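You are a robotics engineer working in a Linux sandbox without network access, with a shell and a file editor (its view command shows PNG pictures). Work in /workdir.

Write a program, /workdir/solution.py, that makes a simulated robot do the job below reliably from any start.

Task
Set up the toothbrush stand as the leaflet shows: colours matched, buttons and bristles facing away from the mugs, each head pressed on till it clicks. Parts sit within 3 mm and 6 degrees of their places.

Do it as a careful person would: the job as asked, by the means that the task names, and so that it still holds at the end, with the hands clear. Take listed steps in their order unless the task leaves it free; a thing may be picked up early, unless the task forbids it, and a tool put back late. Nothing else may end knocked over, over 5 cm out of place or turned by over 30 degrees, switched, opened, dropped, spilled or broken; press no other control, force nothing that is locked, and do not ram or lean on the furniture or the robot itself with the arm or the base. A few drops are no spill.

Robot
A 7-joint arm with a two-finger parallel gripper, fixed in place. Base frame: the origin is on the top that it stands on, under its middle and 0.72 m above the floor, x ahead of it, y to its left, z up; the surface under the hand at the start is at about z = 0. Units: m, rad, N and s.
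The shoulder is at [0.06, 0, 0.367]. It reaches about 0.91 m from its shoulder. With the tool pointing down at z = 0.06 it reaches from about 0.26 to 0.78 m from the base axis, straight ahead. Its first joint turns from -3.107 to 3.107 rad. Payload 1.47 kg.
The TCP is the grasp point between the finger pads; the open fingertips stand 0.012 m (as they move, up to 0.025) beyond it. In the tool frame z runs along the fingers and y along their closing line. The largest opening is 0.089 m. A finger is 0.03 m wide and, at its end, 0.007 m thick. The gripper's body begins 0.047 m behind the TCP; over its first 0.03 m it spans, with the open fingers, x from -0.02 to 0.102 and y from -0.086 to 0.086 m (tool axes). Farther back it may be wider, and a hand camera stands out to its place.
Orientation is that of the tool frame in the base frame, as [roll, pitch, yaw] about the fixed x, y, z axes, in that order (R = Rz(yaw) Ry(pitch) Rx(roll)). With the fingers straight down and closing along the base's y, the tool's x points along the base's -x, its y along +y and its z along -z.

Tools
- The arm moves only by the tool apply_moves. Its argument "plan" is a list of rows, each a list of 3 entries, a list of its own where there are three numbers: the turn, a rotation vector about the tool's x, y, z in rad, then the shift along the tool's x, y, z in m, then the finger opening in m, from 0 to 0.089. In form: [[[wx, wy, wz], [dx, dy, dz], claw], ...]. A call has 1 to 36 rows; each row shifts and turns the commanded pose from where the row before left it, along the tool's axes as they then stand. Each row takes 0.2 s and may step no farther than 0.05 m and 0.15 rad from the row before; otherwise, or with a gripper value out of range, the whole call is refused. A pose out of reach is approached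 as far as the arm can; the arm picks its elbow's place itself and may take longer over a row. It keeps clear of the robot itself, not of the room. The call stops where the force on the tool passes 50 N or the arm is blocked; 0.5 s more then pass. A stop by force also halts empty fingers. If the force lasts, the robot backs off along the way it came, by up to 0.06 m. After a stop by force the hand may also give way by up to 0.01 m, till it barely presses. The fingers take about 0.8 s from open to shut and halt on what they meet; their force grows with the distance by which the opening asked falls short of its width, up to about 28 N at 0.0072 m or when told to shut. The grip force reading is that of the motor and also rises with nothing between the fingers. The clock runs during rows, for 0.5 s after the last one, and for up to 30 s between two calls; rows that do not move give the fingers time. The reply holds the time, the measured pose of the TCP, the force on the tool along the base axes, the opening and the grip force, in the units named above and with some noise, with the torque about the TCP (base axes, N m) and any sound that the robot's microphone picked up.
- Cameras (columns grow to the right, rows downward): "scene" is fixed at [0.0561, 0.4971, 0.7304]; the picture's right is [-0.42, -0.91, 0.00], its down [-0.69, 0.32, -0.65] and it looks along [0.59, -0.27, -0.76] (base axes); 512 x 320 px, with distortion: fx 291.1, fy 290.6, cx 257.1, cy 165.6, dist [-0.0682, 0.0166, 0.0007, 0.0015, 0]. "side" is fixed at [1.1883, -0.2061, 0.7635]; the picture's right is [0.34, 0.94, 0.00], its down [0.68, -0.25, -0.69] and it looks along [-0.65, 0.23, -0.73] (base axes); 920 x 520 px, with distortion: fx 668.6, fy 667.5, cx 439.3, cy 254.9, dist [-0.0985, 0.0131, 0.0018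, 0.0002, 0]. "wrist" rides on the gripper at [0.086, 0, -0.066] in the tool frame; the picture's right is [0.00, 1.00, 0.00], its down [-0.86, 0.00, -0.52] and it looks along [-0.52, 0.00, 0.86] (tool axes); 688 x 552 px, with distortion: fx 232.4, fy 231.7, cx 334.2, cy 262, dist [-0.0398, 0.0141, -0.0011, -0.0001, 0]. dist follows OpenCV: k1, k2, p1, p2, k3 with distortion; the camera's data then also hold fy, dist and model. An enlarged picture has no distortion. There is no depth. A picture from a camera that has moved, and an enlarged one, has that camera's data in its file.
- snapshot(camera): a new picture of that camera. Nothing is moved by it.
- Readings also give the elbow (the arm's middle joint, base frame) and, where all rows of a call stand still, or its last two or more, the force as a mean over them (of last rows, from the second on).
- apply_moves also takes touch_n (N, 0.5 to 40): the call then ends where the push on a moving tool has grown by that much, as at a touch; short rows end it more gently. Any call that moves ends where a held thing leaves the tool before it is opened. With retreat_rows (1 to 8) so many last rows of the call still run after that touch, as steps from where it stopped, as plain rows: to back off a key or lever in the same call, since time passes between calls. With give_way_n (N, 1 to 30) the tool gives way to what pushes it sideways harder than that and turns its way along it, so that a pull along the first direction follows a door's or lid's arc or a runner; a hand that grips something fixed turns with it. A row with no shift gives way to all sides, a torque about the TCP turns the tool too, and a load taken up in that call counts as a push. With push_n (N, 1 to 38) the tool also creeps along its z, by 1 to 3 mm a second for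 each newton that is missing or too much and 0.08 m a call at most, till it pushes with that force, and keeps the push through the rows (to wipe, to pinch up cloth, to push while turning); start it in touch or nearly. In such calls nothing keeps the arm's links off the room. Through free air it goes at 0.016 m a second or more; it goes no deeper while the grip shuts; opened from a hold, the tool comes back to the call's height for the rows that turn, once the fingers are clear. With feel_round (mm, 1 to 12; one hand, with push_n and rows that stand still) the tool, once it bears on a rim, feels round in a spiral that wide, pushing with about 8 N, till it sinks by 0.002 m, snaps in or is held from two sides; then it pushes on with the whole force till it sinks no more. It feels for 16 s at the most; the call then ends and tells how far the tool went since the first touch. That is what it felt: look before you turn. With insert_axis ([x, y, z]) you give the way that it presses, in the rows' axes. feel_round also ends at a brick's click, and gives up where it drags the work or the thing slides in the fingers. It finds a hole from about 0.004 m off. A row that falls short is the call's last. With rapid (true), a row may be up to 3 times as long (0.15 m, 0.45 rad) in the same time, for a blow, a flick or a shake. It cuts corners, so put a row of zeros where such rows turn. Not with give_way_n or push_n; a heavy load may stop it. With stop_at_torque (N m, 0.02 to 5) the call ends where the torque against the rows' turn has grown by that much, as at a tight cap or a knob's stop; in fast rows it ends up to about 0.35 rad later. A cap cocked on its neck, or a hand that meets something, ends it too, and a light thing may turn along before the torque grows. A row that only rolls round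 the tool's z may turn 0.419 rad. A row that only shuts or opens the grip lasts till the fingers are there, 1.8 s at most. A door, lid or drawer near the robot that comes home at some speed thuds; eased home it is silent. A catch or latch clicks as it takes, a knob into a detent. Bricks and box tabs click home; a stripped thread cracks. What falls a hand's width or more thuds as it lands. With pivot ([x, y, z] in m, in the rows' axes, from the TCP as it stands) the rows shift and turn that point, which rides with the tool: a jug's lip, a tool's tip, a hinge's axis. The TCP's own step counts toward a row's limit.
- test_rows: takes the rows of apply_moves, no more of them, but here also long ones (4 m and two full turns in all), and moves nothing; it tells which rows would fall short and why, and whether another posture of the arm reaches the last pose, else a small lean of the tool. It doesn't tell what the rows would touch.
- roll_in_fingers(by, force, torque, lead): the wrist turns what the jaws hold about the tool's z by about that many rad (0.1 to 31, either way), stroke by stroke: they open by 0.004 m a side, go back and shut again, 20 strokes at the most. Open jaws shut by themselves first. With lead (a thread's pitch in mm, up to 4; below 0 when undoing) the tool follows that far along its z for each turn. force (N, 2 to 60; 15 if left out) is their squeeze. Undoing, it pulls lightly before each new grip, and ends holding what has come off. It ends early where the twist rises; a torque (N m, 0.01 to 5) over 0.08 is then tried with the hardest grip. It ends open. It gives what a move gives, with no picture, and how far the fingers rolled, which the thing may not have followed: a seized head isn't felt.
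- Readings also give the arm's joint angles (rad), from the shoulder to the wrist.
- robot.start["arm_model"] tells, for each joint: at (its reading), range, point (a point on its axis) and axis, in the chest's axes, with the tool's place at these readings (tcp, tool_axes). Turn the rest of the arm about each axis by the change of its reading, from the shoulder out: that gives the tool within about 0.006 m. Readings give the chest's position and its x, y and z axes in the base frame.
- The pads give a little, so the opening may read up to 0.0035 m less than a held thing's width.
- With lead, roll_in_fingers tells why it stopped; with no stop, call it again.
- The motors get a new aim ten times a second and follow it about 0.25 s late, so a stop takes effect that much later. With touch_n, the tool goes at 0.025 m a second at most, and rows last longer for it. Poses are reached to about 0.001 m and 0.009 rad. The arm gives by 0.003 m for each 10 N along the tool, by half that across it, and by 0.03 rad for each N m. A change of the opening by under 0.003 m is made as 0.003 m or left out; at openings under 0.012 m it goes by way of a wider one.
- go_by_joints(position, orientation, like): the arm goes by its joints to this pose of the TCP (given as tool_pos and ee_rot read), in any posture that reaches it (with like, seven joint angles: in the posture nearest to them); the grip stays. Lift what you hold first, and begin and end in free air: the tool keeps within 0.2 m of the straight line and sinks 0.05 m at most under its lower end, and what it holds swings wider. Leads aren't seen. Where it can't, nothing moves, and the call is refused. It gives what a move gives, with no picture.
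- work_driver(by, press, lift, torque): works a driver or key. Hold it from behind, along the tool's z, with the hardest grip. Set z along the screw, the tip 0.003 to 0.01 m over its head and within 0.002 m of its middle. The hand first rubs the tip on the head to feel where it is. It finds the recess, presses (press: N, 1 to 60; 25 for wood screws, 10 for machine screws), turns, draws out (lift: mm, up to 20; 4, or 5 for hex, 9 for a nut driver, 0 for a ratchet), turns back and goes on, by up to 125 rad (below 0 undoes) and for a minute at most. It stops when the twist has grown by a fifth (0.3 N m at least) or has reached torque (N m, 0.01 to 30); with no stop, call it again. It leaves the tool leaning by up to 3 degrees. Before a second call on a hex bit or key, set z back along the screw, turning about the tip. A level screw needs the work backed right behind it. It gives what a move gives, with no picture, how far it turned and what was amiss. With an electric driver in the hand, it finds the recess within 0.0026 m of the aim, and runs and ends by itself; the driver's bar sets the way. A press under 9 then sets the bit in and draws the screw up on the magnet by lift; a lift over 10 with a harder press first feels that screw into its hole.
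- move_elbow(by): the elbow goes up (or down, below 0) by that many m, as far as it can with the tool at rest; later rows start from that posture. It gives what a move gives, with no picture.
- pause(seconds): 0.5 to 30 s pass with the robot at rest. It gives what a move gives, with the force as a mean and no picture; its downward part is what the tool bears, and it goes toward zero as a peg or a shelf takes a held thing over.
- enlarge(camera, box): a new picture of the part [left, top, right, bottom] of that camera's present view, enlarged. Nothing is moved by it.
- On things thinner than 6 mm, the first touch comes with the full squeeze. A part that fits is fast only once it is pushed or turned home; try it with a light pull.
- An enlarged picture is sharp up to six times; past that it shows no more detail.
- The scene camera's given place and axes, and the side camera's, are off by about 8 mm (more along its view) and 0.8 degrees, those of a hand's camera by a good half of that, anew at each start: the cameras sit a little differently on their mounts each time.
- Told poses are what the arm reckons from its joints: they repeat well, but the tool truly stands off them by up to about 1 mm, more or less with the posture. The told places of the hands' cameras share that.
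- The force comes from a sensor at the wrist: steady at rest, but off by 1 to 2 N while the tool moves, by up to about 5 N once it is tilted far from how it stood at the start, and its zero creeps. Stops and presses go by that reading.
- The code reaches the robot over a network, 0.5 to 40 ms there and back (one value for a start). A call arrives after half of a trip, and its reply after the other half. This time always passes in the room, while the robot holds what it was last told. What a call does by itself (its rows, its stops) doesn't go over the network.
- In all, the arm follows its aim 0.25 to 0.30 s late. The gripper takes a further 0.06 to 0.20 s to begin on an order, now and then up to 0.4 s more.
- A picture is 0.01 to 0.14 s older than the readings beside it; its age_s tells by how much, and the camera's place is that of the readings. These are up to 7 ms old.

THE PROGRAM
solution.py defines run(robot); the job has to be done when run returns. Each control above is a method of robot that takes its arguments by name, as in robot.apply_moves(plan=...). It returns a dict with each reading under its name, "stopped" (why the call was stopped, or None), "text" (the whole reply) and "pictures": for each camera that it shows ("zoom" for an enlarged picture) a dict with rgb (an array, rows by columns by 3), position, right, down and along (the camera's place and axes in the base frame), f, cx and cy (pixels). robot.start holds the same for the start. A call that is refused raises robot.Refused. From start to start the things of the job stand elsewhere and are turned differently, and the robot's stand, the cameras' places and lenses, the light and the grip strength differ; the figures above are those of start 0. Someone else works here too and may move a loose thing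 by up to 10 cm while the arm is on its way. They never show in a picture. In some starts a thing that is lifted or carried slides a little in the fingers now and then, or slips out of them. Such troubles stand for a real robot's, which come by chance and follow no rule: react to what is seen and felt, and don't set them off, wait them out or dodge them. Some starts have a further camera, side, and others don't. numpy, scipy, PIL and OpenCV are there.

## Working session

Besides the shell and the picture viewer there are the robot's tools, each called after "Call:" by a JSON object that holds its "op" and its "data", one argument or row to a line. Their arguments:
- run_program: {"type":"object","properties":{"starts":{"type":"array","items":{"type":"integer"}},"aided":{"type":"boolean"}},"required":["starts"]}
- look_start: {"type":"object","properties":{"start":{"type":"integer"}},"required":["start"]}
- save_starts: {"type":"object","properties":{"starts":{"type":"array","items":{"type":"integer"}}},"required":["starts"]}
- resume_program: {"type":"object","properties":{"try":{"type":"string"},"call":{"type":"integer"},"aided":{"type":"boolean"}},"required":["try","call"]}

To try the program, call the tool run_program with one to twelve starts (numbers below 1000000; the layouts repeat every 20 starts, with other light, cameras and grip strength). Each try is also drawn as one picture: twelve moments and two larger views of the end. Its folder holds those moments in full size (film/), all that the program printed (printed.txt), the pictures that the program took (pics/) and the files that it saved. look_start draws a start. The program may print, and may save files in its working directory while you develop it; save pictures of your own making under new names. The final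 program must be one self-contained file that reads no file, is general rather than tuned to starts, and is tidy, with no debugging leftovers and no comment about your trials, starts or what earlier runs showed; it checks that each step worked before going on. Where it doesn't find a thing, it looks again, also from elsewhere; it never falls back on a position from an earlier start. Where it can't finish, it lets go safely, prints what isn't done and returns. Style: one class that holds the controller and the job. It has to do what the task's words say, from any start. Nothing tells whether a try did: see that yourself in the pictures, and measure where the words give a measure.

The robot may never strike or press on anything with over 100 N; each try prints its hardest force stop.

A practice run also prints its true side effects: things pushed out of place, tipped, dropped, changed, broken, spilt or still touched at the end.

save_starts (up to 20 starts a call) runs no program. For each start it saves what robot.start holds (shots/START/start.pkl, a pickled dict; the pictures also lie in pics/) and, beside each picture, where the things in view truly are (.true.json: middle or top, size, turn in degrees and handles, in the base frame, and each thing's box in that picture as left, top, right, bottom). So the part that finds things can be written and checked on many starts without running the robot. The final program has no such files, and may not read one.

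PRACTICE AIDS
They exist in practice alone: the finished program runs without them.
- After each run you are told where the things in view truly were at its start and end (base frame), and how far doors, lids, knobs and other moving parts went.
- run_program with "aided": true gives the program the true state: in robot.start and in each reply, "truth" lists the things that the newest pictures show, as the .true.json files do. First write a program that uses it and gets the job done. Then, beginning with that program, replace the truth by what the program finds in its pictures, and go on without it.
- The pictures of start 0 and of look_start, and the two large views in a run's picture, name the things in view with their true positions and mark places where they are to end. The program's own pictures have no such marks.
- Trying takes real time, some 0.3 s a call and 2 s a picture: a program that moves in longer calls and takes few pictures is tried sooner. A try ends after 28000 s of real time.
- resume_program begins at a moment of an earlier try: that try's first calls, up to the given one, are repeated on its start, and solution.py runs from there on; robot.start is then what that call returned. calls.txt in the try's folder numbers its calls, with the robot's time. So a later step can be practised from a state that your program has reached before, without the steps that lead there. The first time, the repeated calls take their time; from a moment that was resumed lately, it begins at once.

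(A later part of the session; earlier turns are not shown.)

```bash
cd /workdir && cat src/d_arm.py
```

```text
# For each kind, in millimetres: width at the grip, height of the grip's middle and its distance from the fingertips.
GRIPS = {"mug": (52, 56, 12), "tube": (19, 74, 12), "handle": (27, 97, 10), "ring": (19.6, 6, 4), "head": (14.4, 16, 6)}
# For a part that lies: widths and heights at which it can be gripped.
LYING_GRIPS = {"mug": ((53, 42), (51, 56)), "tube": ((31, 16), (32, 34), (35, 55)), "ring": ((19.6, 5),),
               "handle": ((27, 30), (27, 60), (27, 85), (25, 105)), "head": ((14.4, 15), (13, 22))}
# Which way the camera, in the stand's frame, best sees a part go into its seat.
VANTAGE = {"tube": np.pi, "handle": np.pi / 2, "ring": np.pi / 2, "head": np.pi / 2}
# How far above its seat a part's foot first meets what takes it.
ENTRY = {"mug": 8 * MM, "tube": 14 * MM, "handle": 22 * MM, "ring": SHAFT - SHOULDER, "head": SHAFT - NECK}
# How far a pose may be off, in shifts and turns: for a part on the mat, in its seat or fallen, and for the stand.
STANDING = np.array([5 * MM, 5 * MM, 0, 0, 0, 20 * DEG])
SEATED = np.array([0.7 * MM, 0.7 * MM, MM, 1.5 * DEG, 1.5 * DEG, 8 * DEG])
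FALLEN = np.array([4 * MM, 4 * MM, 4 * MM, 8 * DEG, 8 * DEG, 20 * DEG])
STEADY = np.array([MM, MM, 0.6 * MM, 0.1 * DEG, 0.1 * DEG, 0.3 * DEG])
# The same for a held part, in millimetres and degrees along and about the tool's axes.
IN_HAND = {"mug": (1, 0.7, 3, 1.5, 3, 0), "tube": (1, 1, 2, 3, 3, 1), "handle": (1, 0.7, 3, 1.5, 3, 3),
           "ring": (1, 0.7, 2, 1, 2, 0), "head": (0.7, 0.7, 3, 1.5, 0.5, 0.5)}
# Places round the stand, in its frame, where a part that has rolled away is looked for.
OUTSKIRTS = ((-0.36, 0), (0, -0.22), (0.38, 0), (0, 0.14), (-0.3, -0.26), (0.3, -0.26))
# Points on the slab that the arm is bolted to.
SLAB = np.mgrid[-0.07:0.131:0.01, -0.22:0.221:0.01, 0.105:0.11].reshape(3, -1).T
STILL = [[0.0] * 3, [0.0] * 3]
CELL, CELLS = 5 * MM, 520


class Setback(Exception):
    """A step did not work out; a new look may mend it."""


def cells_of(points):
    return tuple(np.moveaxis(np.clip(points[..., :2] / CELL + CELLS / 2, 0, CELLS - 1).astype(int), -1, 0))


def poses_in_seat(kind, home):
    """The poses that a part may have in its seat: a tall one may lean, and a loose head stands higher."""
    if kind == "head":
        return [home, raised(home, 6 * MM), *leaning(raised(home, 13 * MM), 8 * DEG)]
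    return [home] if kind in ROUND else [home, *leaning(home, 4 * DEG)]


def pads_only(thing, grasp, width):
    """Whether nothing of the hand but its pads would touch the part; `grasp` is the tool's pose in its frame."""
    return distance_to(hand_shape(round(width, 3))[2:] + CAMERA_BODY, skin(thing, inverse(grasp))) > MM


@lru_cache(maxsize=None)
def upright_grasps(kind, colour):
    """The grasps on a part that stands, each with a cost for how awkward it is and the width that it holds."""
    width, height, depth = np.array(GRIPS[kind]) * MM
    headings = {"tube": (0, 180), "handle": range(30, 151, 10)}.get(kind, range(0, 360, 15))
    found = []
    stances = [(lean, np.clip(-20 * MM * lean, -6 * MM, 6 * MM) * (kind == "ring"), 4 * lean ** 2)
               for lean in np.arange(-0.9, 0.71, 0.1)]
    stances += [(0, aside * MM, 4) for aside in (-9, -6, -3, 3, 6, 9) if kind == "ring"]
    for heading, (lean, aside, cost) in product(np.array(headings) * DEG, stances):
        level = max(height, 2 * MM + depth * np.cos(lean) + (13 * MM - abs(aside)) * abs(np.sin(lean)))
        grasp = frame(pointing(heading, lean), UP * level) @ frame(None, (aside, 0, depth - fingertip(width)))
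        if pads_only(new_thing(kind, colour), grasp, width):
            found.append((cost + 0.3 * np.cos(heading) ** 2 * (kind in ("handle", "head")), grasp, width))
    return found


def lying_grasps(thing):
    """The same for a part that lies: the fingers close across it and stay just above what it lies on."""
    floor, along, found = lowest(thing.shape, thing.pose), np.arctan2(*thing.pose[1::-1, 2]), []
    for (width, height), side, lean in product(np.array(LYING_GRIPS[thing.kind]) * MM, (0, np.pi),
                                               np.arange(-1.1, 0.81, 0.1)):
        corner = (np.clip(30 * MM * lean, -11 * MM, 11 * MM), 0, fingertip(width))
        tool = frame(pointing(along + side, lean), carry(thing.pose, UP * height) - UP * 12 * MM)
        tool = tool @ frame(None, np.negative(corner))
        tool = raised(tool, max(0, floor + 1.5 * MM - lowest(hand_shape(round(width, 3))[:2], tool)))
        grasp = inverse(thing.pose) @ tool
        if pads_only(thing, grasp, width):
            found.append((lean ** 4 + tilt_of(grasp @ np.diag([1, -1, -1, 1])) ** 2 / 2, grasp, width))
    return found


class ToothbrushStand:
    """The controller of the arm and its camera, and the job."""

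    def __init__(self, robot):
        start, model = robot.start, robot.start["arm_model"]
        self.robot = robot
        self.read(start)
        self.grip = OPEN
        chest = frame(np.array(start["chest axes"]).T, start["chest position"])
        self.rest, self.limits = np.array(model["at"]), np.array(model["range"])
        self.pivots, self.axes = carry(chest, model["point"]), np.array(model["axis"]) @ chest[:3, :3].T
        self.axes /= np.linalg.norm(self.axes, axis=1, keepdims=True)
        self.rest_tool = chest @ frame(Rotation.from_matrix(np.array(model["tool_axes"]).T).as_matrix(), model["tcp"])
        self.white = white_of(start["pictures"]["wrist"]["rgb"])
        self.lens = make_view(start["pictures"]["wrist"], self.white)
        self.mount = inverse(self.tool) @ self.lens.told
        self.correction = np.eye(4)
        self.mat = 8 * MM
        self.stand, self.surveyed, self.things = None, None, []
        self.clutter = self.floor = np.empty((0, 3))
        self.held, self.in_hand = None, None
        self.unloaded, self.mistaken = self.force, []
        self.doubtful = self.just_looked = False

    # Moving

    def read(self, reply):
        self.reply = reply
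        self.tool = frame(Rotation.from_euler("xyz", reply["ee_rot"]).as_matrix(), reply["tool_pos"])
        self.opening, self.force = reply["gripper_width"], np.array(reply["ft_force"])

    def rows_through(self, poses, step):
        """Rows from where the tool is through these poses, none longer than `step`."""
        rows, here = [], self.tool
        for pose in poses:
            spin, shift = turn_between(here, pose), pose[:3, 3] - here[:3, 3]
            count = int(max(np.linalg.norm(shift) / step, np.linalg.norm(spin) / 0.14)) + 1
            for _ in range(count):
                rows.append([(spin @ here[:3, :3] / count).tolist(), (shift @ here[:3, :3] / count).tolist(), self.grip])
                here = frame(turn(spin / count) @ here[:3, :3], here[:3, 3] + shift / count)
        return rows

    def play(self, rows, **options):
        """Run the rows; True if a touch that was asked for ended them."""
        for first in range(0, len(rows), 36):
            self.read(self.robot.apply_moves(plan=rows[first:first + 36], **options))
            dbg_reply(self, rows, options)  #DBG
            stopped = self.reply["stopped"]
            if self.held and not self.holds():
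                raise Setback(f"the {self.held.name} slipped out of the fingers")
            if stopped and "touch_n" not in options:
                raise Setback(f"the move was stopped: {stopped}")
            if stopped:
                return True
        return False

    def holds(self):
        return (self.reply["gripper_force"] > 3 and self.opening > 2 * MM
                and "left the tool" not in (self.reply["stopped"] or ""))

    def move(self, *poses, step=0.03, **options):
        return self.play(self.rows_through(poses, step) + [[*STILL, self.grip]], **options)

        self.grip = float(np.clip(opening, 0, OPEN))
        self.play([[*STILL, self.grip]] * 3)

    def azimuth(self, pose):
        return np.arctan2(*(pose[:2, 3] - self.pivots[0, :2])[::-1])

    def wrist_turn(self, pose):
        """The turn of the hand from where its camera looks toward the robot: about the last joint's angle."""
        return wrap(self.azimuth(pose) - heading_of(pose) - np.pi)

    def postures(self, poses):
        """For each pose: the joint angles with the elbow up, the joints' places and the strain (inf: out of reach)."""
        poses = np.array(poses)
        joints = np.array([[self.azimuth(pose), 0.3, 0, 2.0, 0, 0.9, self.wrist_turn(pose)] for pose in poses])
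        for _ in range(20):
            axes, origin = np.tile(np.eye(3), (len(poses), 1, 1)), np.zeros((len(poses), 3))
            places, hinges = [], []
            for i in range(7):
                places.append(axes @ self.pivots[i] + origin)
                hinges.append(axes @ self.axes[i])
                axes = axes @ Rotation.from_rotvec(np.outer(joints[:, i] - self.rest[i], self.axes[i])).as_matrix()
                origin = places[-1] - axes @ self.pivots[i]
            places, hinges = np.stack(places, 1), np.stack(hinges, 1)
            tcp = axes @ self.rest_tool[:3, 3] + origin
            spin = Rotation.from_matrix(poses[:, :3, :3] @ (axes @ self.rest_tool[:3, :3]).transpose(0, 2, 1))
            miss = np.c_[poses[:, :3, 3] - tcp, 0.3 * spin.as_rotvec()]
            rates = np.concatenate([np.cross(hinges, tcp[:, None] - places), 0.3 * hinges], axis=2)
            rates[:, 2] = 0
            step = (rates @ np.linalg.solve(rates.transpose(0, 2, 1) @ rates + 1e-4 * np.eye(6), miss[..., None]))[..., 0]
            joints = np.clip(joints + step / np.maximum(1, abs(step).max(1, keepdims=True) / 0.5), *self.limits.T)
        places = np.concatenate([places, places[:, 5:6] + hinges[:, 5:6] * np.array([[0.035], [-0.035]])], axis=1)
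        elbow, roll, pitch, last = joints[:, 3:].T
        room = np.array([(elbow - 0.62) / 0.5, (3.14 - elbow) / 0.2, (1.75 - abs(roll)) / 0.9, (pitch - 0.12) / 0.3,
                         (2.85 - abs(last)) / 0.7])
        strain = (np.clip(1 - room, 0, None) ** 2).sum(0)
        strain[(room.min(0) < 0) | (np.linalg.norm(miss, axis=1) > MM)] = np.inf
        return joints, places, strain

    # Keeping clear

    def others(self, *left_out):
        return [thing for thing in [self.stand, *self.things]
                if thing is not None and thing.pose is not None and not any(thing is out for out in left_out)]

    def seated(self):
        return [thing for thing in self.things if thing.seat]

    def loose(self, *left_out):
        return [thing for thing in self.others(self.stand, *left_out) if not thing.seat]

    def obstacles(self, *left_out):
        return np.vstack([SLAB, self.clutter, *(skin(thing) for thing in self.others(self.held, *left_out))])

    @staticmethod
    def hand_room(pose, opening, points, floor):
        """The least distance between the hand at this pose and the points; the floor may come nearer."""
        solids = hand_shape(round(opening, 3)) + CAMERA_BODY
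        near = points[abs(points - carry(pose, (0.02, 0, -0.06))).max(1) < 0.17]
        return min(distance_to(solids, carry(inverse(pose), near)), lowest(solids[2:], pose) - floor - 3 * MM,
                   10 * (lowest(solids[:2], pose) - floor))

    @staticmethod
    def arm_room(places, points):
        """The least distance between the arm's links and the points or the table."""
        least = places[:, 3:, 2].min() - 0.075
        points = points[points[:, 2] > least - 0.025]
        for joints in places if len(points) else ():
            for a, b in ((joints[1], joints[3]), (joints[3], joints[5]), (joints[5], joints[6]), joints[7:]):
                share = np.clip((points - a) @ (b - a) / ((b - a) @ (b - a)), 0, 1)
                least = min(least, np.linalg.norm(points - a - np.outer(share, b - a), axis=1).min() - 0.055)
        return least

    def skyline(self, points):
        """For each cell of the table, the height of what stands on it or close by."""
        heights = np.full((CELLS, CELLS), self.mat, np.float32)
        np.maximum.at(heights, cells_of(points), points[:, 2])
        heights = cv2.dilate(heights, cv2.getStructuringElement(cv2.MORPH_ELLIPSE, (7, 7)))
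        # Loose parts may have been moved, so the empty hand passes over the tallest of them.
        loose = [HEIGHT[thing.kind] for thing in self.things if not thing.seat and not self.held]
        return np.maximum(heights, self.mat + max(loose, default=0))

    def arc(self, goal):
        """Poses from the tool to the goal round the robot's base, with the last joint kept in its range."""
        start, base = self.tool, self.pivots[0] * [1, 1, 0]
        sweep = self.azimuth(goal) - self.azimuth(start)
        spin = sweep - (self.wrist_turn(goal) - self.wrist_turn(start))
        lean = turn_between(start, upright(0, 0, 0, -spin) @ goal)
        near, far = start[:3, 3] - base, turn(-UP * sweep) @ (goal[:3, 3] - base)
        count = 3 * int(max(np.linalg.norm(goal[:3, 3] - start[:3, 3]) / 0.02, abs(spin) / 0.11,
                            np.linalg.norm(lean) / 0.08) + 3)
        shares = (1 - np.cos(np.linspace(0, np.pi, count + 1))) / 4 + np.linspace(0, 0.5, count + 1)
        return np.array([frame(turn(UP * spin * s) @ turn(lean * s) @ start[:3, :3],
                               base + turn(UP * sweep * s) @ (near + (far - near) * s)) for s in shares])

    def route(self, goal):
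        """A clear way, within reach, to the goal or above it; it keeps a load low and over the mat."""
        arc, points = self.arc(goal), self.obstacles()
        skyline, body = self.skyline(points), hand_skin(round(max(self.opening, self.grip), 3))
        slide = np.zeros(len(body))
        if self.held:
            # A load may slide down in the fingers, so it passes higher over things than over the bare mat.
            load = skin(self.held, self.in_hand)[::3]
            body, slide = np.vstack([body, load]), np.r_[slide, [min(0.03, HEIGHT[self.held.kind] / 3)] * len(load)]
        body, ends = body @ arc[:, :3, :3].transpose(0, 2, 1), arc[[0, -1], 2, 3]
        across, phase = np.cross(UP, goal[:3, 3] - self.tool[:3, 3]), np.linspace(0, np.pi, len(arc))
        across /= max(np.linalg.norm(across), 0.2)
        ways = []
        for bow, bend in product(np.arange(-0.15, 0.16, 0.05), (-0.04, 0, 0.04)):
            track = arc[:, :3, 3] + np.outer(bow * np.sin(phase) + bend * np.sin(2 * phase), across)
            under = skyline[cells_of(body + track[:, None])]
            level = np.maximum((under + slide * (under > self.mat + MM) - body[..., 2]).max(1) + 0.02, ends.min())
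            level[[0, -1]] = np.maximum(level[[0, -1]], ends)
            level = np.minimum(np.maximum.accumulate(level), np.maximum.accumulate(level[::-1])[::-1])
            run = np.r_[0, np.cumsum(np.linalg.norm(np.diff(track[:, :2], axis=0), axis=1))]
            track[:, 2] = (level - 2 * np.maximum(abs(run[:, None] - run) - 0.015, 0)).max(1)
            off_mat = cKDTree(self.floor[:, :2]).query(track[:, :2])[0] if self.held else 0
            cost = np.gradient(run) @ (0.05 + track[:, 2] - ends.min() + 4 * np.maximum(off_mat - 0.02, 0))
            ways += [(cost + extra, track + UP * extra) for extra in (0, 0.06)]
        for _, track in sorted(ways, key=lambda way: way[0]):
            path = [frame(pose[:3, :3], point) for pose, point in zip(arc[::3], track[::3])]
            _, places, strain = self.postures(path[2:])
            if np.isfinite(strain).all() and self.arm_room(places[::-2], points) > 4 * MM:
                return path
        return None

    def travel(self, goal):
        """Go to the goal, or as low above it as is surely clear; if need be, with the fingers straight down first."""
        path = self.route(goal)
        if path is None:
            dbg('detour')  #DBG
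            halfway = self.pivots[0] * [1, 1, 0] + turn(UP * self.azimuth(goal)) @ [0.45, 0, 0.3]
            self.follow(self.route(frame(pointing(heading_of(goal), 0), halfway)))
            path = self.route(goal)
        self.follow(path)

    def follow(self, path):
        if path is None:
            raise Setback("no clear way for the hand")
        self.move(path[0], *path, step=0.035)
        self.raise_elbow()
        self.unloaded = self.force

    def raise_elbow(self):
        """The arm picks its own posture; bring the elbow back up to where the plans take it to be."""
        sag = self.postures([self.tool])[1][0, 3, 2] - self.reply["elbow"][2]
        if sag > 0.05:
            dbg('elbow', sag)  #DBG
            with suppress(self.robot.Refused):
                self.read(self.robot.move_elbow(by=float(sag)))

    def unfold(self, goal):
        """Go up, then by the joints to the goal, with the elbow up and the last joint mid-range."""
        self.move(raised(self.tool, max(0, goal[2, 3] - self.tool[2, 3])))
        self.read(self.robot.go_by_joints(position=goal[:3, 3].tolist(), like=self.postures([goal])[0][0].tolist(),
                                          orientation=Rotation.from_matrix(goal[:3, :3]).as_euler("xyz").tolist()))
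        self.move(goal)
```

```bash
cd /workdir && cat src/e_look.py src/dbg.py src/z_run.py
```

```text
    # Looking

    def look(self, at=None):
        """A picture of the hand camera; with `at`, enlarged round these points."""
        if at is None:
            picture = self.robot.snapshot(camera="wrist")["pictures"]["wrist"]
        else:
            self.lens.pose = self.tool @ self.mount @ self.correction
            pixels = np.clip(project(self.lens, at), 0, self.lens.size)
            half = np.clip((np.ptp(pixels, axis=0) / 2 + 12) / self.lens.size, 1 / 12, 0.5).max() * self.lens.size
            middle = np.clip((pixels.min(0) + pixels.max(0)) / 2, half, self.lens.size - half)
            box = np.r_[middle - half, middle + half].astype(int).tolist()
            picture = self.robot.enlarge(camera="wrist", box=box)["pictures"]["zoom"]
        view = make_view(picture, self.white)
        view.pose, self.mount = view.told @ self.correction, inverse(self.tool) @ view.told
        view.hand = [SimpleNamespace(pose=self.tool, shape=hand_shape(round(self.opening, 3)))]
        dbg_view(self, view)  #DBG
        return view

    def close_up(self, thing):
        return self.look(carry(thing.pose, skin_of(thing.kind, thing.colour) * [1.3, 1.3, 1]))

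    def viewpoint(self, target, wrist_turn, lean, distance):
        """The tool pose from which the camera looks at the target."""
        tool = frame(pointing(self.azimuth(frame(None, target)) + np.pi - wrist_turn, lean))
        camera = tool @ self.mount
        return shifted(tool, target - distance * camera[:3, 2] - camera[:3, 3])

    def locate_stand(self):
        """Find the stand roughly, from the first pictures or else by looking round."""
        guesses = [find_stand(make_view(picture, white_of(picture["rgb"])), self.mat + PLATE)
                   for picture in self.robot.start["pictures"].values()]
        targets = [pose[:3, 3] for score, pose, _ in sorted(guesses, key=lambda guess: -guess[0]) if score > 0.7]
        targets += [self.pivots[0] * [1, 1, 0] + turn(UP * angle * DEG) @ [0.45, 0, 0]
                    for angle in (0, -50, 50, -95, 95)]
        for target in targets:
            goal = self.viewpoint(target, 0, -0.2, 0.45)
            if np.isfinite(self.postures([goal])[2][0]):
                self.unfold(goal)
                view = self.look()
                score, pose, order = find_stand(view, self.mat + PLATE)
                if score > 0.85:
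                    self.stand = self.stand or new_thing("stand", order)
                    self.move_stand(pose)
                    return view
        raise RuntimeError("the stand was not found")

    def move_stand(self, pose):
        """Note a new pose of the stand; what is seated on it goes along."""
        for thing in self.seated():
            thing.pose = pose @ inverse(self.surveyed) @ thing.pose
        self.stand.pose = self.surveyed = pose

    def calibrate(self, views):
        """Fit the stand's pose and the camera's true place on the hand to several pictures together."""
        first, correction, drift = self.stand.pose, self.correction, np.zeros(12)
        sigma = np.r_[20 * MM, 20 * MM, 1e-5, 1e-6, 1e-6, 5 * DEG, np.repeat([1e-6] * 2 if self.things else [5 * MM, DEG], 3)]
        for reach in np.array([13, 10, 7, 5, 3, 2, 1.5, 1.5]) * MM:
            parts = []
            for view in views:
                line = outline(view, self.stand, self.seated())
                if len(line.pixels):
                    span = max(2.5, reach * view.focal[0] / depth_in(view, line.points).mean())
                    rates = np.c_[pixel_rates(view, line, self.stand.pose), -pixel_rates(view, line, view.pose)]
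                    parts.append((rates, *find_edges(view, line, span), np.full(len(rates), max(1.0, span / 3))))
            if not parts:
                break
            drift += solve_edges(*map(np.concatenate, zip(*parts)), drift, sigma)
            self.move_stand(twisted(first, drift[:6], first))
            self.correction = correction @ frame(turn(drift[9:]), drift[6:9])
            for view in views:
                view.pose = view.told @ self.correction
        dbg('cal', (drift[6:9] / MM).round(2), (drift[9:] / DEG).round(2), show(self.stand.pose), likeness(views, self.stand, self.seated()))  #DBG

    def tour(self):
        """Pictures of the whole mat from several sides, and enlarged ones of the stand."""
        self.grip, wide, close = OPEN, [], []
        for spot, wrist_turn, lean, distance in (((0.02, 0.02), 1.5, 0, 0.35), ((-0.17, -0.06), 0.5, -0.3, 0.36),
                                                 ((0, 0.02), 0, -0.4, 0.33), ((0, 0.02), -0.9, 0.15, 0.35),
                                                 ((0, 0.02), -1.7, -0.1, 0.34), ((0.18, -0.05), -0.3, 0, 0.36)):
            goal = self.viewpoint(carry(self.stand.pose, (*spot, 0)), wrist_turn, lean, distance)
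            goal = raised(goal, max(0, 0.26 - goal[2, 3]))
            if self.route(goal):
                self.travel(goal)
                wide.append(self.look())
                if abs(spot[0]) < 0.1:
                    close.append(self.look(np.vstack([skin(thing) for thing in [self.stand, *self.seated()]])))
        if len(close) < 2:
            raise RuntimeError("the hand can't get round the stand")
        return wide, close

    def look_round(self):
        """A tour after which the stand's pose agrees with the pictures; if it doesn't, the stand is looked for."""
        for lost in (self.stand is None, True):
            first = [self.locate_stand()] if lost else []
            self.stand.pose = self.surveyed
            wide, close = self.tour()
            dbg('stand', likeness(close, self.stand, self.seated()))  #DBG
            if lost or likeness(close, self.stand, self.seated()) < 0.7:
                self.calibrate(close)
            if likeness(close, self.stand, self.seated()) > (0.5 if self.things else 0.7):
                for view in first + wide:
                    view.pose = view.told @ self.correction
                return first + wide, close
        raise RuntimeError("the pictures of the stand don't agree")

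    def survey(self):
        """Find the stand, the camera's true place, the parts and what else stands near."""
        wide, _ = self.look_round()
        self.things = [new_thing(kind, colour) for kind in ("mug", "handle", "ring") for colour in self.stand.colour]
        self.things += [new_thing("tube", None)] + [new_thing("head", None) for _ in ROW]
        for thing in self.things:
            self.search(thing, wide)
        points = np.vstack([triangulate(a, b) for a, b in zip(wide, wide[1:])])
        pins = [thing.pose[:3, 3] + UP * z for thing in self.others() if thing.kind == "head" for z in (5 * MM, 15 * MM)]
        self.clutter = np.vstack([self.without_parts(points), *pins])
        self.floor = self.floor_between(np.array([thing.pose[:2, 3] for thing in self.others()]))

    def floor_between(self, places):
        """Points of the mat that lie between these places."""
        grid = np.mgrid[-1:1:0.015, -1:1:0.015].reshape(2, -1).T
        edges = ConvexHull(places, qhull_options="QJ").equations
        grid = grid[(grid @ edges[:, :2].T + edges[:, 2]).max(1) < -0.01]
        return np.c_[grid, np.full(len(grid), self.mat)]

    def without_parts(self, points):
        """Those of the points that lie close together, above the table and on none of the parts, and the leaflet."""
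        points = points[(points[:, 2] > 0.04) & (np.linalg.norm(points - self.stand.pose[:3, 3], axis=1) < 0.7)
                        & (np.linalg.norm((points - self.pivots[0])[:, :2], axis=1) > 0.17)]
        known = np.vstack([skin(thing)[::5] for thing in self.others()])
        points = points[cKDTree(known).query(points)[0] > 0.03]
        points = points[cKDTree(points).query_ball_point(points, 0.03, return_length=True) > 3]
        return np.vstack([points, sheet_through(points)])

    def look_over(self):
        """Look at everything again: check that each part is where it was, and find those that are not."""
        wide, close = self.look_round()
        for thing in self.others(self.stand):
            self.confirm(thing, close if thing.seat else wide)
        self.find_lost(wide)
        for spot in OUTSKIRTS:
            if self.lost():
                self.find_lost(self.circle(carry(self.stand.pose, (*spot, 0)), 0.33))
        for thing in self.lost():
            thing.tries += 3

    def lost(self):
        return [thing for thing in self.things if thing.pose is None and thing.tries < TRIES]

    def find_lost(self, views):
        for thing in self.lost() if len(views) > 1 else ():
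            self.search(thing, views)
            if thing.pose is not None and self.freedom(thing) is FALLEN:
                self.study(thing)

    def confirm(self, thing, views):
        """Check a part against pictures of the whole mat; a finished one must still face the right way."""
        before, others, sigma = thing.pose, self.others(thing), SEATED * [1, 1, 1, 0.3, 0.3, 1]
        if thing.done:
            score = fit_freely(views, thing, sigma, others)
        else:
            score = fit(views, thing, sigma * [1, 1, 1, 1, 1, 0], others, reach=2 * MM)
        dbg('still there', thing.name, round(score, 2), dbg_diff(thing.pose, before))  #DBG
        if score < 0.7 or np.linalg.norm(thing.pose[:3, 3] - before[:3, 3]) > 3 * MM:
            self.forget(thing)
        elif thing.done and abs(self.misturn(thing)) > 5 * DEG:
            heads = [other for other in self.seated() if (other.kind, other.seat) == ("head", thing.seat)]
            (heads or [thing])[0].done = False
        else:
            thing.pose = before

    def forget(self, thing, mistaken=False):
        if mistaken:
            self.mistaken.append((thing.kind, thing.pose[:3, 3]))
        thing.pose, thing.seat, thing.done = None, None, False

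    def freedom(self, thing):
        if thing.seat:
            return SEATED
        return STANDING if tilt_of(thing.pose) < 1e-3 and abs(thing.pose[2, 3] - self.mat) < 1e-4 else FALLEN

    def settle(self, thing):
        """A part that is about upright on the mat stands on it."""
        if not thing.seat and tilt_of(thing.pose) < 6 * DEG and abs(thing.pose[2, 3] - self.mat) < 4.5 * MM:
            thing.pose = upright(*thing.pose[:2, 3], self.mat, yaw_of(thing.pose))

    def guesses(self, thing, views):
        """Groups of poses, each with its seat, that a lost part may have: on the mat, in a seat, or fallen."""
        paints = {"head": ("white",), "mug": ()}.get(thing.kind, HUES)
        views = [unexplained(view, self.others(thing), paints) for view in views]
        grid = carry(self.stand.pose, np.mgrid[-0.6:0.6:2.5 * MM, -0.4:0.4:2.5 * MM, :1].reshape(3, -1).T) * [1, 1, 0]
        marks = grid + UP * (self.mat + probes_of(thing)[0][2])
        yield [(pose, None) for pose in guesses_for(views, thing, marks, [UP], 3)]
        yield [(pose, seat) for seat in self.seats(thing, ready=False)
               for pose in poses_in_seat(thing.kind, self.seat_pose(thing.kind, seat))]
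        marks = np.vstack([grid[k % 2::2] + UP * z for k, z in enumerate(np.arange(5, 75, 4) * MM)])
        yield [(pose, None) for pose in guesses_for(views, thing, marks, ANY_AXIS, 6)]

    def search(self, thing, views):
        """Find a part in pictures of the whole mat."""
        others, best = self.others(thing), (0.75, None, None)
        for group in self.guesses(thing, views):
            for thing.pose, thing.seat in group:
                score = fit_freely(views, thing, self.freedom(thing), others)
                self.settle(thing)
                score += 0.15 * (self.freedom(thing) is not FALLEN)
                score -= 0.3 * sum(kind == thing.kind and np.linalg.norm(place - thing.pose[:3, 3]) < 0.01
                                   for kind, place in self.mistaken)
                dbg2('   cand', thing.name, thing.seat, round(score, 2), show(thing.pose))  #DBG
                best = max(best, (score, thing.pose, thing.seat), key=lambda entry: entry[0])
            thing.seat = None
            if best[0] > 1.05:
                break
        _, thing.pose, thing.seat = best
        dbg('search', thing.name, thing.seat, round(best[0], 2), show(thing.pose))  #DBG

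    def circle(self, target, distance, thing=None):
        """Pictures of a place from several sides; with a thing, enlarged round it."""
        views = []
        for side in (-1.9, -0.6, 0.6, 1.9):
            for wrist_turn, lean in product((side, side + 0.6 * np.sign(side)), (0, -0.5, 0.5)):
                if path := self.route(self.viewpoint(target, wrist_turn, lean, distance)):
                    self.follow(path)
                    views.append(self.close_up(thing) if thing else self.look())
                    break
        return views

    def study(self, thing):
        """Fit a fallen part to enlarged pictures from several sides."""
        views, others = self.circle(skin(thing).mean(0), 0.24, thing), self.others(thing)
        if not views:
            return
        score = fit_freely(views, thing, FALLEN, others)
        self.settle(thing)
        dbg('study', thing.name, round(score, 2), show(thing.pose), 'lowest', lowest(thing.shape, thing.pose)); [dbg_draw(view, [thing], others, 'study') for view in views]  #DBG
        if score < 0.6:
            self.forget(thing, mistaken=True)


import pickle, time, os
np.set_printoptions(precision=4, suppress=True, linewidth=170)
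_S = SimpleNamespace(job=None, n=0, t0=time.time())
def show(p):
    return 'None' if p is None else f"({p[0,3]*1e3:.1f},{p[1,3]*1e3:.1f},{p[2,3]*1e3:.1f}) yaw {yaw_of(p)/DEG:.1f} tilt {tilt_of(p)/DEG:.1f}"
def _log(*a):
    with open('log.txt', 'a') as f: print(f"[{_S.job.reply['clock'] if _S.job else 0:.0f}|c{_S.n}]", *a, file=f)
def dbg(*a): _log(*a)
def dbg2(*a): _log('  .', *a)
def dbg_reply(job, rows, options):
    _S.job = job; _S.n += 1; r = job.reply
    extra = [l for l in r['text'].split('\n') if l.split(':')[0] not in ('clock','tool_pos','ee_rot','ft_force','moment','gripper_width','gripper_force','joint angles','elbow','chest position','chest axes') and not l.startswith('joints allow')]
    _log('  >', len(rows), options or '', r['tool_pos'], 'F', r['ft_force'], 'w', r['gripper_width'], r['gripper_force'], 'q', np.round(r['joint angles'], 1).tolist(), (r['stopped'] or '').replace('the force on the tool changed by as much as was asked; the commanded pose now lies on the row\'s line, as far along as the tool got','TOUCH'), *[e for e in extra if e != r['stopped'] and not e.startswith('mean force')])
def dbg_view(job, view):
    _S.job = job; _S.n += 1; view.n = _S.n; _S.k = getattr(_S, 'k', -1) + 1
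    rec = dict(n=_S.n, k=_S.k, tool=job.tool, mount=job.mount, cor=job.correction, white=job.white, opening=job.opening, in_hand=job.in_hand, clutter=job.clutter if _S.k % 20 == 11 else None,
               held=None if job.held is None else [t is job.held for t in job.things].index(True), stand=job.stand and job.stand.pose,
               things=[(t.kind, t.colour, t.pose, t.seat, t.done) for t in job.things])
    with open('states.pkl', 'ab') as f: pickle.dump(rec, f)
def dbg_save(name, *items):
    def slim(x):
        if isinstance(x, list): return [slim(y) for y in x]
        if hasattr(x, 'lab'): return SimpleNamespace(told=x.told, tool=x.tool)
        return x
    pickle.dump([slim(i) for i in items], open(name + '.pkl', 'wb'))
def dbg_draw(view, things, others=(), tag=''):
    im = (cv2.cvtColor(view.lab, cv2.COLOR_Lab2BGR) * 255).clip(0, 255).astype(np.uint8)
    for t in things:
        if t.pose is None: continue
        l = outline(view, t, [o for o in others if o is not t], count=110)
        for p in l.pixels: cv2.circle(im, tuple(np.round(p * 16).astype(int)), 10, (0, 0, 255), -1, cv2.LINE_AA, 4)
    im = im[::-1, ::-1].copy(); cv2.putText(im, f'{view.n} {tag}', (4, 20), 0, 0.7, (0, 255, 255), 2)
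    cv2.imwrite(f'd{view.n:03d}.jpg', im, [cv2.IMWRITE_JPEG_QUALITY, 88])
def dbg_diff(a, b):
    return f"d{((a[:3,3]-b[:3,3])*1e3).round(1).tolist()} r{(turn_between(b, a)/DEG).round(1).tolist()}"
def dbg_grasp(g):
    return f"lean {-np.arcsin(g[2,0]):.1f} heading {(np.arctan2(g[1,1],g[0,1])/DEG-90)%360:.0f}"
def resumed(robot, start):
    fake = SimpleNamespace(start=pickle.load(open(f'/workdir/shots/{start}/start.pkl', 'rb')))
    j = ToothbrushStand(fake); j.robot = robot; robot_start = fake.start
    j.read(robot.pause(seconds=0.5)); _S.job = j
    return j

def run(robot):
    ToothbrushStand(robot).run()
```

```bash
cd /workdir && cat src/f_plan.py
```

```text
    # Planning

    def part(self, kind, colour):
        return next(thing for thing in self.things if (thing.kind, thing.colour) == (kind, colour))

    def beneath(self, thing, seat):
        """The parts that a ring or a head sits on."""
        kinds = {"ring": ("handle",), "head": ("handle", "ring")}.get(thing.kind, ())
        return [self.part(kind, seat) for kind in kinds if seat]

    def seats(self, thing, ready=True):
        """The seats that a part may go to; with `ready`, only where all beneath it is finished."""
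        if thing.seat or thing.kind == "tube":
            return [thing.seat or "cup"]
        taken = [other.seat for other in self.things if other.kind == thing.kind]
        return [seat for seat in ([thing.colour] if thing.colour else self.stand.colour) if seat not in taken
                and all(below.done if ready else below.seat for below in self.beneath(thing, seat))]

    def seat_pose(self, kind, seat):
        if kind == "tube":
            return self.stand.pose @ frame(None, (*CUP, 0))
        pose = self.stand.pose @ frame(None, (ROW[self.stand.colour.index(seat)], PAD_Y * (kind == "mug"), 0))
        handle = self.part("handle", seat)
        if kind in ("ring", "head") and handle.seat:
            pose = handle.pose @ upright(0, 0, 0, yaw_of(pose) - yaw_of(handle.pose))
        return pose @ frame(None, UP * {"ring": SHOULDER, "head": NECK}.get(kind, 0))

    @staticmethod
    def goals(thing, seat, pose):
        """The seat with each pose that the part may have there."""
        return [(seat, pose @ upright(0, 0, 0, spin)) for spin in np.arange(0, 359 * DEG, PERIOD[thing.kind])]

    def reach_costs(self, poses, rise):
        """For each pose, the arm's strain there and `rise` above, and the places of its joints."""
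        _, places, strain = self.postures([*poses, *(raised(pose, rise) for pose in poses)])
        return strain.reshape(2, -1).max(0), places[:len(poses)]

    def room_cost(self, pose, places, opening, points, floor):
        room = min(self.hand_room(pose, opening, points, floor), self.arm_room(places[None], points) - 5 * MM)
        return 3 * max(0, 1 - room / (14 * MM)) ** 2 if room > 2 * MM else np.inf

    def placing(self, thing, grasp, width, goals, cost=0.0, limit=12.0):
        """The cheapest way to set the part down with this grasp at one of the goals, or None."""
        tools, best = np.array([pose @ grasp for _, pose in goals]).reshape(-1, 4, 4), None
        if not len(tools) or tools[:, 2, 2].min() > -0.4:
            return None
        totals, places = self.reach_costs(tools, 0.045)
        start = self.wrist_turn(thing.pose @ grasp)
        for i, ((seat, _), tool) in enumerate(zip(goals, tools)):
            totals[i] += cost + 0.05 * abs(self.wrist_turn(tool) - start)
            if seat and thing.kind in VANTAGE:
                totals[i] += 0.3 - 0.3 * np.cos(heading_of(tool) - yaw_of(self.stand.pose) - VANTAGE[thing.kind])
        around = {seat: self.obstacles(thing, *self.beneath(thing, seat)) for seat in {seat for seat, _ in goals}}
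        loose = np.vstack([SLAB, *map(skin, self.loose(thing))])
        for i in np.argsort(totals):
            seat, goal = goals[i]
            points, gap = (loose, MM) if seat else (around[seat], 0.015)
            if totals[i] < limit and distance_to(thing.shape, carry(inverse(goal), points)) > gap:
                total = totals[i] + self.room_cost(tools[i], places[i], width + 8 * MM, around[seat], self.mat)
                if total < limit:
                    best, limit = SimpleNamespace(thing=thing, grasp=grasp, width=width, seat=seat, goal=goal,
                                                  cost=total), total
        return best

    def plan(self, thing, goals):
        """The cheapest way to take the part and set it down at one of the goals, or None."""
        options = lying_grasps(thing) if is_lying(thing) else upright_grasps(thing.kind, thing.colour)
        costs, grasps, widths = map(np.array, zip(*options))
        picks, points = thing.pose @ grasps, self.obstacles(thing, *self.beneath(thing, thing.seat))
        strain, places = self.reach_costs(picks, 0.06)
        costs = costs + strain + [sum(2 * np.exp(-(np.linalg.norm(turn_between(pick, tried)) / 0.4) ** 2)
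                                      for tried in thing.failed) for pick in picks]
        best, limit, floor = None, 12.0, min(self.mat, lowest(thing.shape, thing.pose))
        for k in np.argsort(costs):
            if costs[k] < limit:
                cost = costs[k] + self.room_cost(picks[k], places[k], widths[k] + 16 * MM, points, floor)
                if cost < limit and (plan := self.placing(thing, grasps[k], widths[k], goals, cost, limit + 0.1)):
                    best, limit = plan, plan.cost - 0.1
        return best

    def plan_seat(self, thing, seats):
        return self.plan(thing, [goal for seat in seats
                                 for goal in self.goals(thing, seat, self.seat_pose(thing.kind, seat))])

    def choose(self, todo):
        """The next move among these parts: the one that is cheap and leaves the others cheap."""
        def outlook(plan):
            thing, before = plan.thing, (plan.thing.pose, plan.thing.seat)
            thing.pose, thing.seat = plan.goal, plan.seat
            rest = [self.plan_seat(other, self.seats(other)) for other in todo if other is not thing]
            thing.pose, thing.seat = before
            return 1.2 * plan.cost + sum(later.cost if later else 12 for later in rest)

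        plans = [self.plan_seat(thing, [seat]) for thing in todo for seat in self.seats(thing)]
        return min(filter(None, plans), key=outlook, default=None)

    def free_spots(self, thing, away_from=()):
        """A few roomy places on the mat, in easy reach."""
        feet = self.floor[abs(np.linalg.norm((self.floor - self.pivots[0])[:, :2], axis=1) - 0.53) < 0.19]
        for other in away_from:
            feet = feet[np.linalg.norm((feet - skin(other).mean(0))[:, :2], axis=1) > 0.12]
        room = cKDTree(self.obstacles(thing)[:, :2]).query(feet[:, :2])[0]
        scores = (room > 0.035) * (1 + np.minimum(room, 0.07) - 0.1 * np.linalg.norm(feet - thing.pose[:3, 3], axis=1))
        return feet[peaks(scores, feet, 0.045, 6)]

    def goals_aside(self, thing, tilt=0.0, away_from=()):
        """Poses of the part on the free spots, with this tilt and turned every way."""
        hinge = np.cross(thing.pose[:3, 2], UP)
        axes = turn(hinge / (np.linalg.norm(hinge) + 1e-9) * (tilt_of(thing.pose) - tilt)) @ thing.pose[:3, :3]
        rest = frame(axes, -axes @ UP * HEIGHT[thing.kind] / 2)
        rest = raised(rest, -lowest(thing.shape, rest))
        return [(None, upright(*spot, yaw) @ rest) for spot in self.free_spots(thing, away_from)
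                for yaw in np.arange(0, 360, 15) * DEG]

    def plan_rescue(self, thing):
        """A way to stand a lying part up, or else to lay it where that is easier."""
        # A ring that is tipped over half way drops flat by itself.
        standing = self.goals_aside(thing, 40 * DEG * (thing.kind == "ring"))
        plan = self.plan(thing, standing)
        if plan and plan.cost < 5:
            return plan
        lying, handy = self.goals_aside(thing, tilt_of(thing.pose)), []
        for cost, grasp, width in lying_grasps(thing):
            if up := self.placing(thing, grasp, width, standing, cost):
                handy.append(self.placing(thing, grasp, width + 10 * MM, lying, up.cost, plan.cost - 2 if plan else 10))
        handy = sorted(filter(None, handy), key=lambda later: later.cost)
        return self.plan(thing, [(None, later.goal) for later in handy if later.cost < handy[0].cost + 1]) or plan

    def plan_aside(self, thing, away_from=()):
        """A way to stand the part on a free spot, facing about as it will have to."""
        facing = [goal for spot in self.free_spots(thing, away_from)
                  for goal in self.goals(thing, None, upright(*spot, yaw_of(self.stand.pose)))]
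        return self.plan(thing, facing) or self.plan(thing, self.goals_aside(thing, 0, away_from))

    def hindrance(self, thing):
        """The loose neighbour without which, and without all nearer ones, there is a way to move the part."""
        ends = cKDTree([skin(thing).mean(0), *(self.seat_pose(thing.kind, seat)[:3, 3] for seat in self.seats(thing))])
        loose = sorted(self.loose(thing), key=lambda other: ends.query(skin(other).mean(0))[0])[:6]
        poses, found = [other.pose for other in loose], None
        for other in loose:
            other.pose = None
            if self.plan_rescue(thing) if is_lying(thing) else self.plan_seat(thing, self.seats(thing)):
                found = other
                break
        for other, pose in zip(loose, poses):
            other.pose = pose
        return found

    def make_way(self, thing):
        """For a part that can't be set in one move: a move that takes it, or what hinders it, to a free spot."""
        other = self.hindrance(thing)
        if other and other.tries < TRIES and (plan := self.plan_aside(other, away_from=(thing, other))):
            return plan
        return None if is_lying(thing) else self.plan_aside(thing)

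    def next_plan(self):
        """Fallen parts are stood up first; then comes the leaflet's earliest unfinished step."""
        left = [thing for thing in self.others(self.stand) if not thing.done and thing.tries < TRIES]
        for thing in filter(is_lying, left):
            if plan := self.plan_rescue(thing):
                return plan
        for kind in ORDER:
            todo = [thing for thing in left if thing.kind == kind and self.seats(thing)]
            ready = [thing for thing in todo if not is_lying(thing)]
            plan = self.choose([thing for thing in ready if thing.seat] or ready)
            if plan := plan or next(filter(None, map(self.make_way, todo)), None):
                return plan
        return None
```

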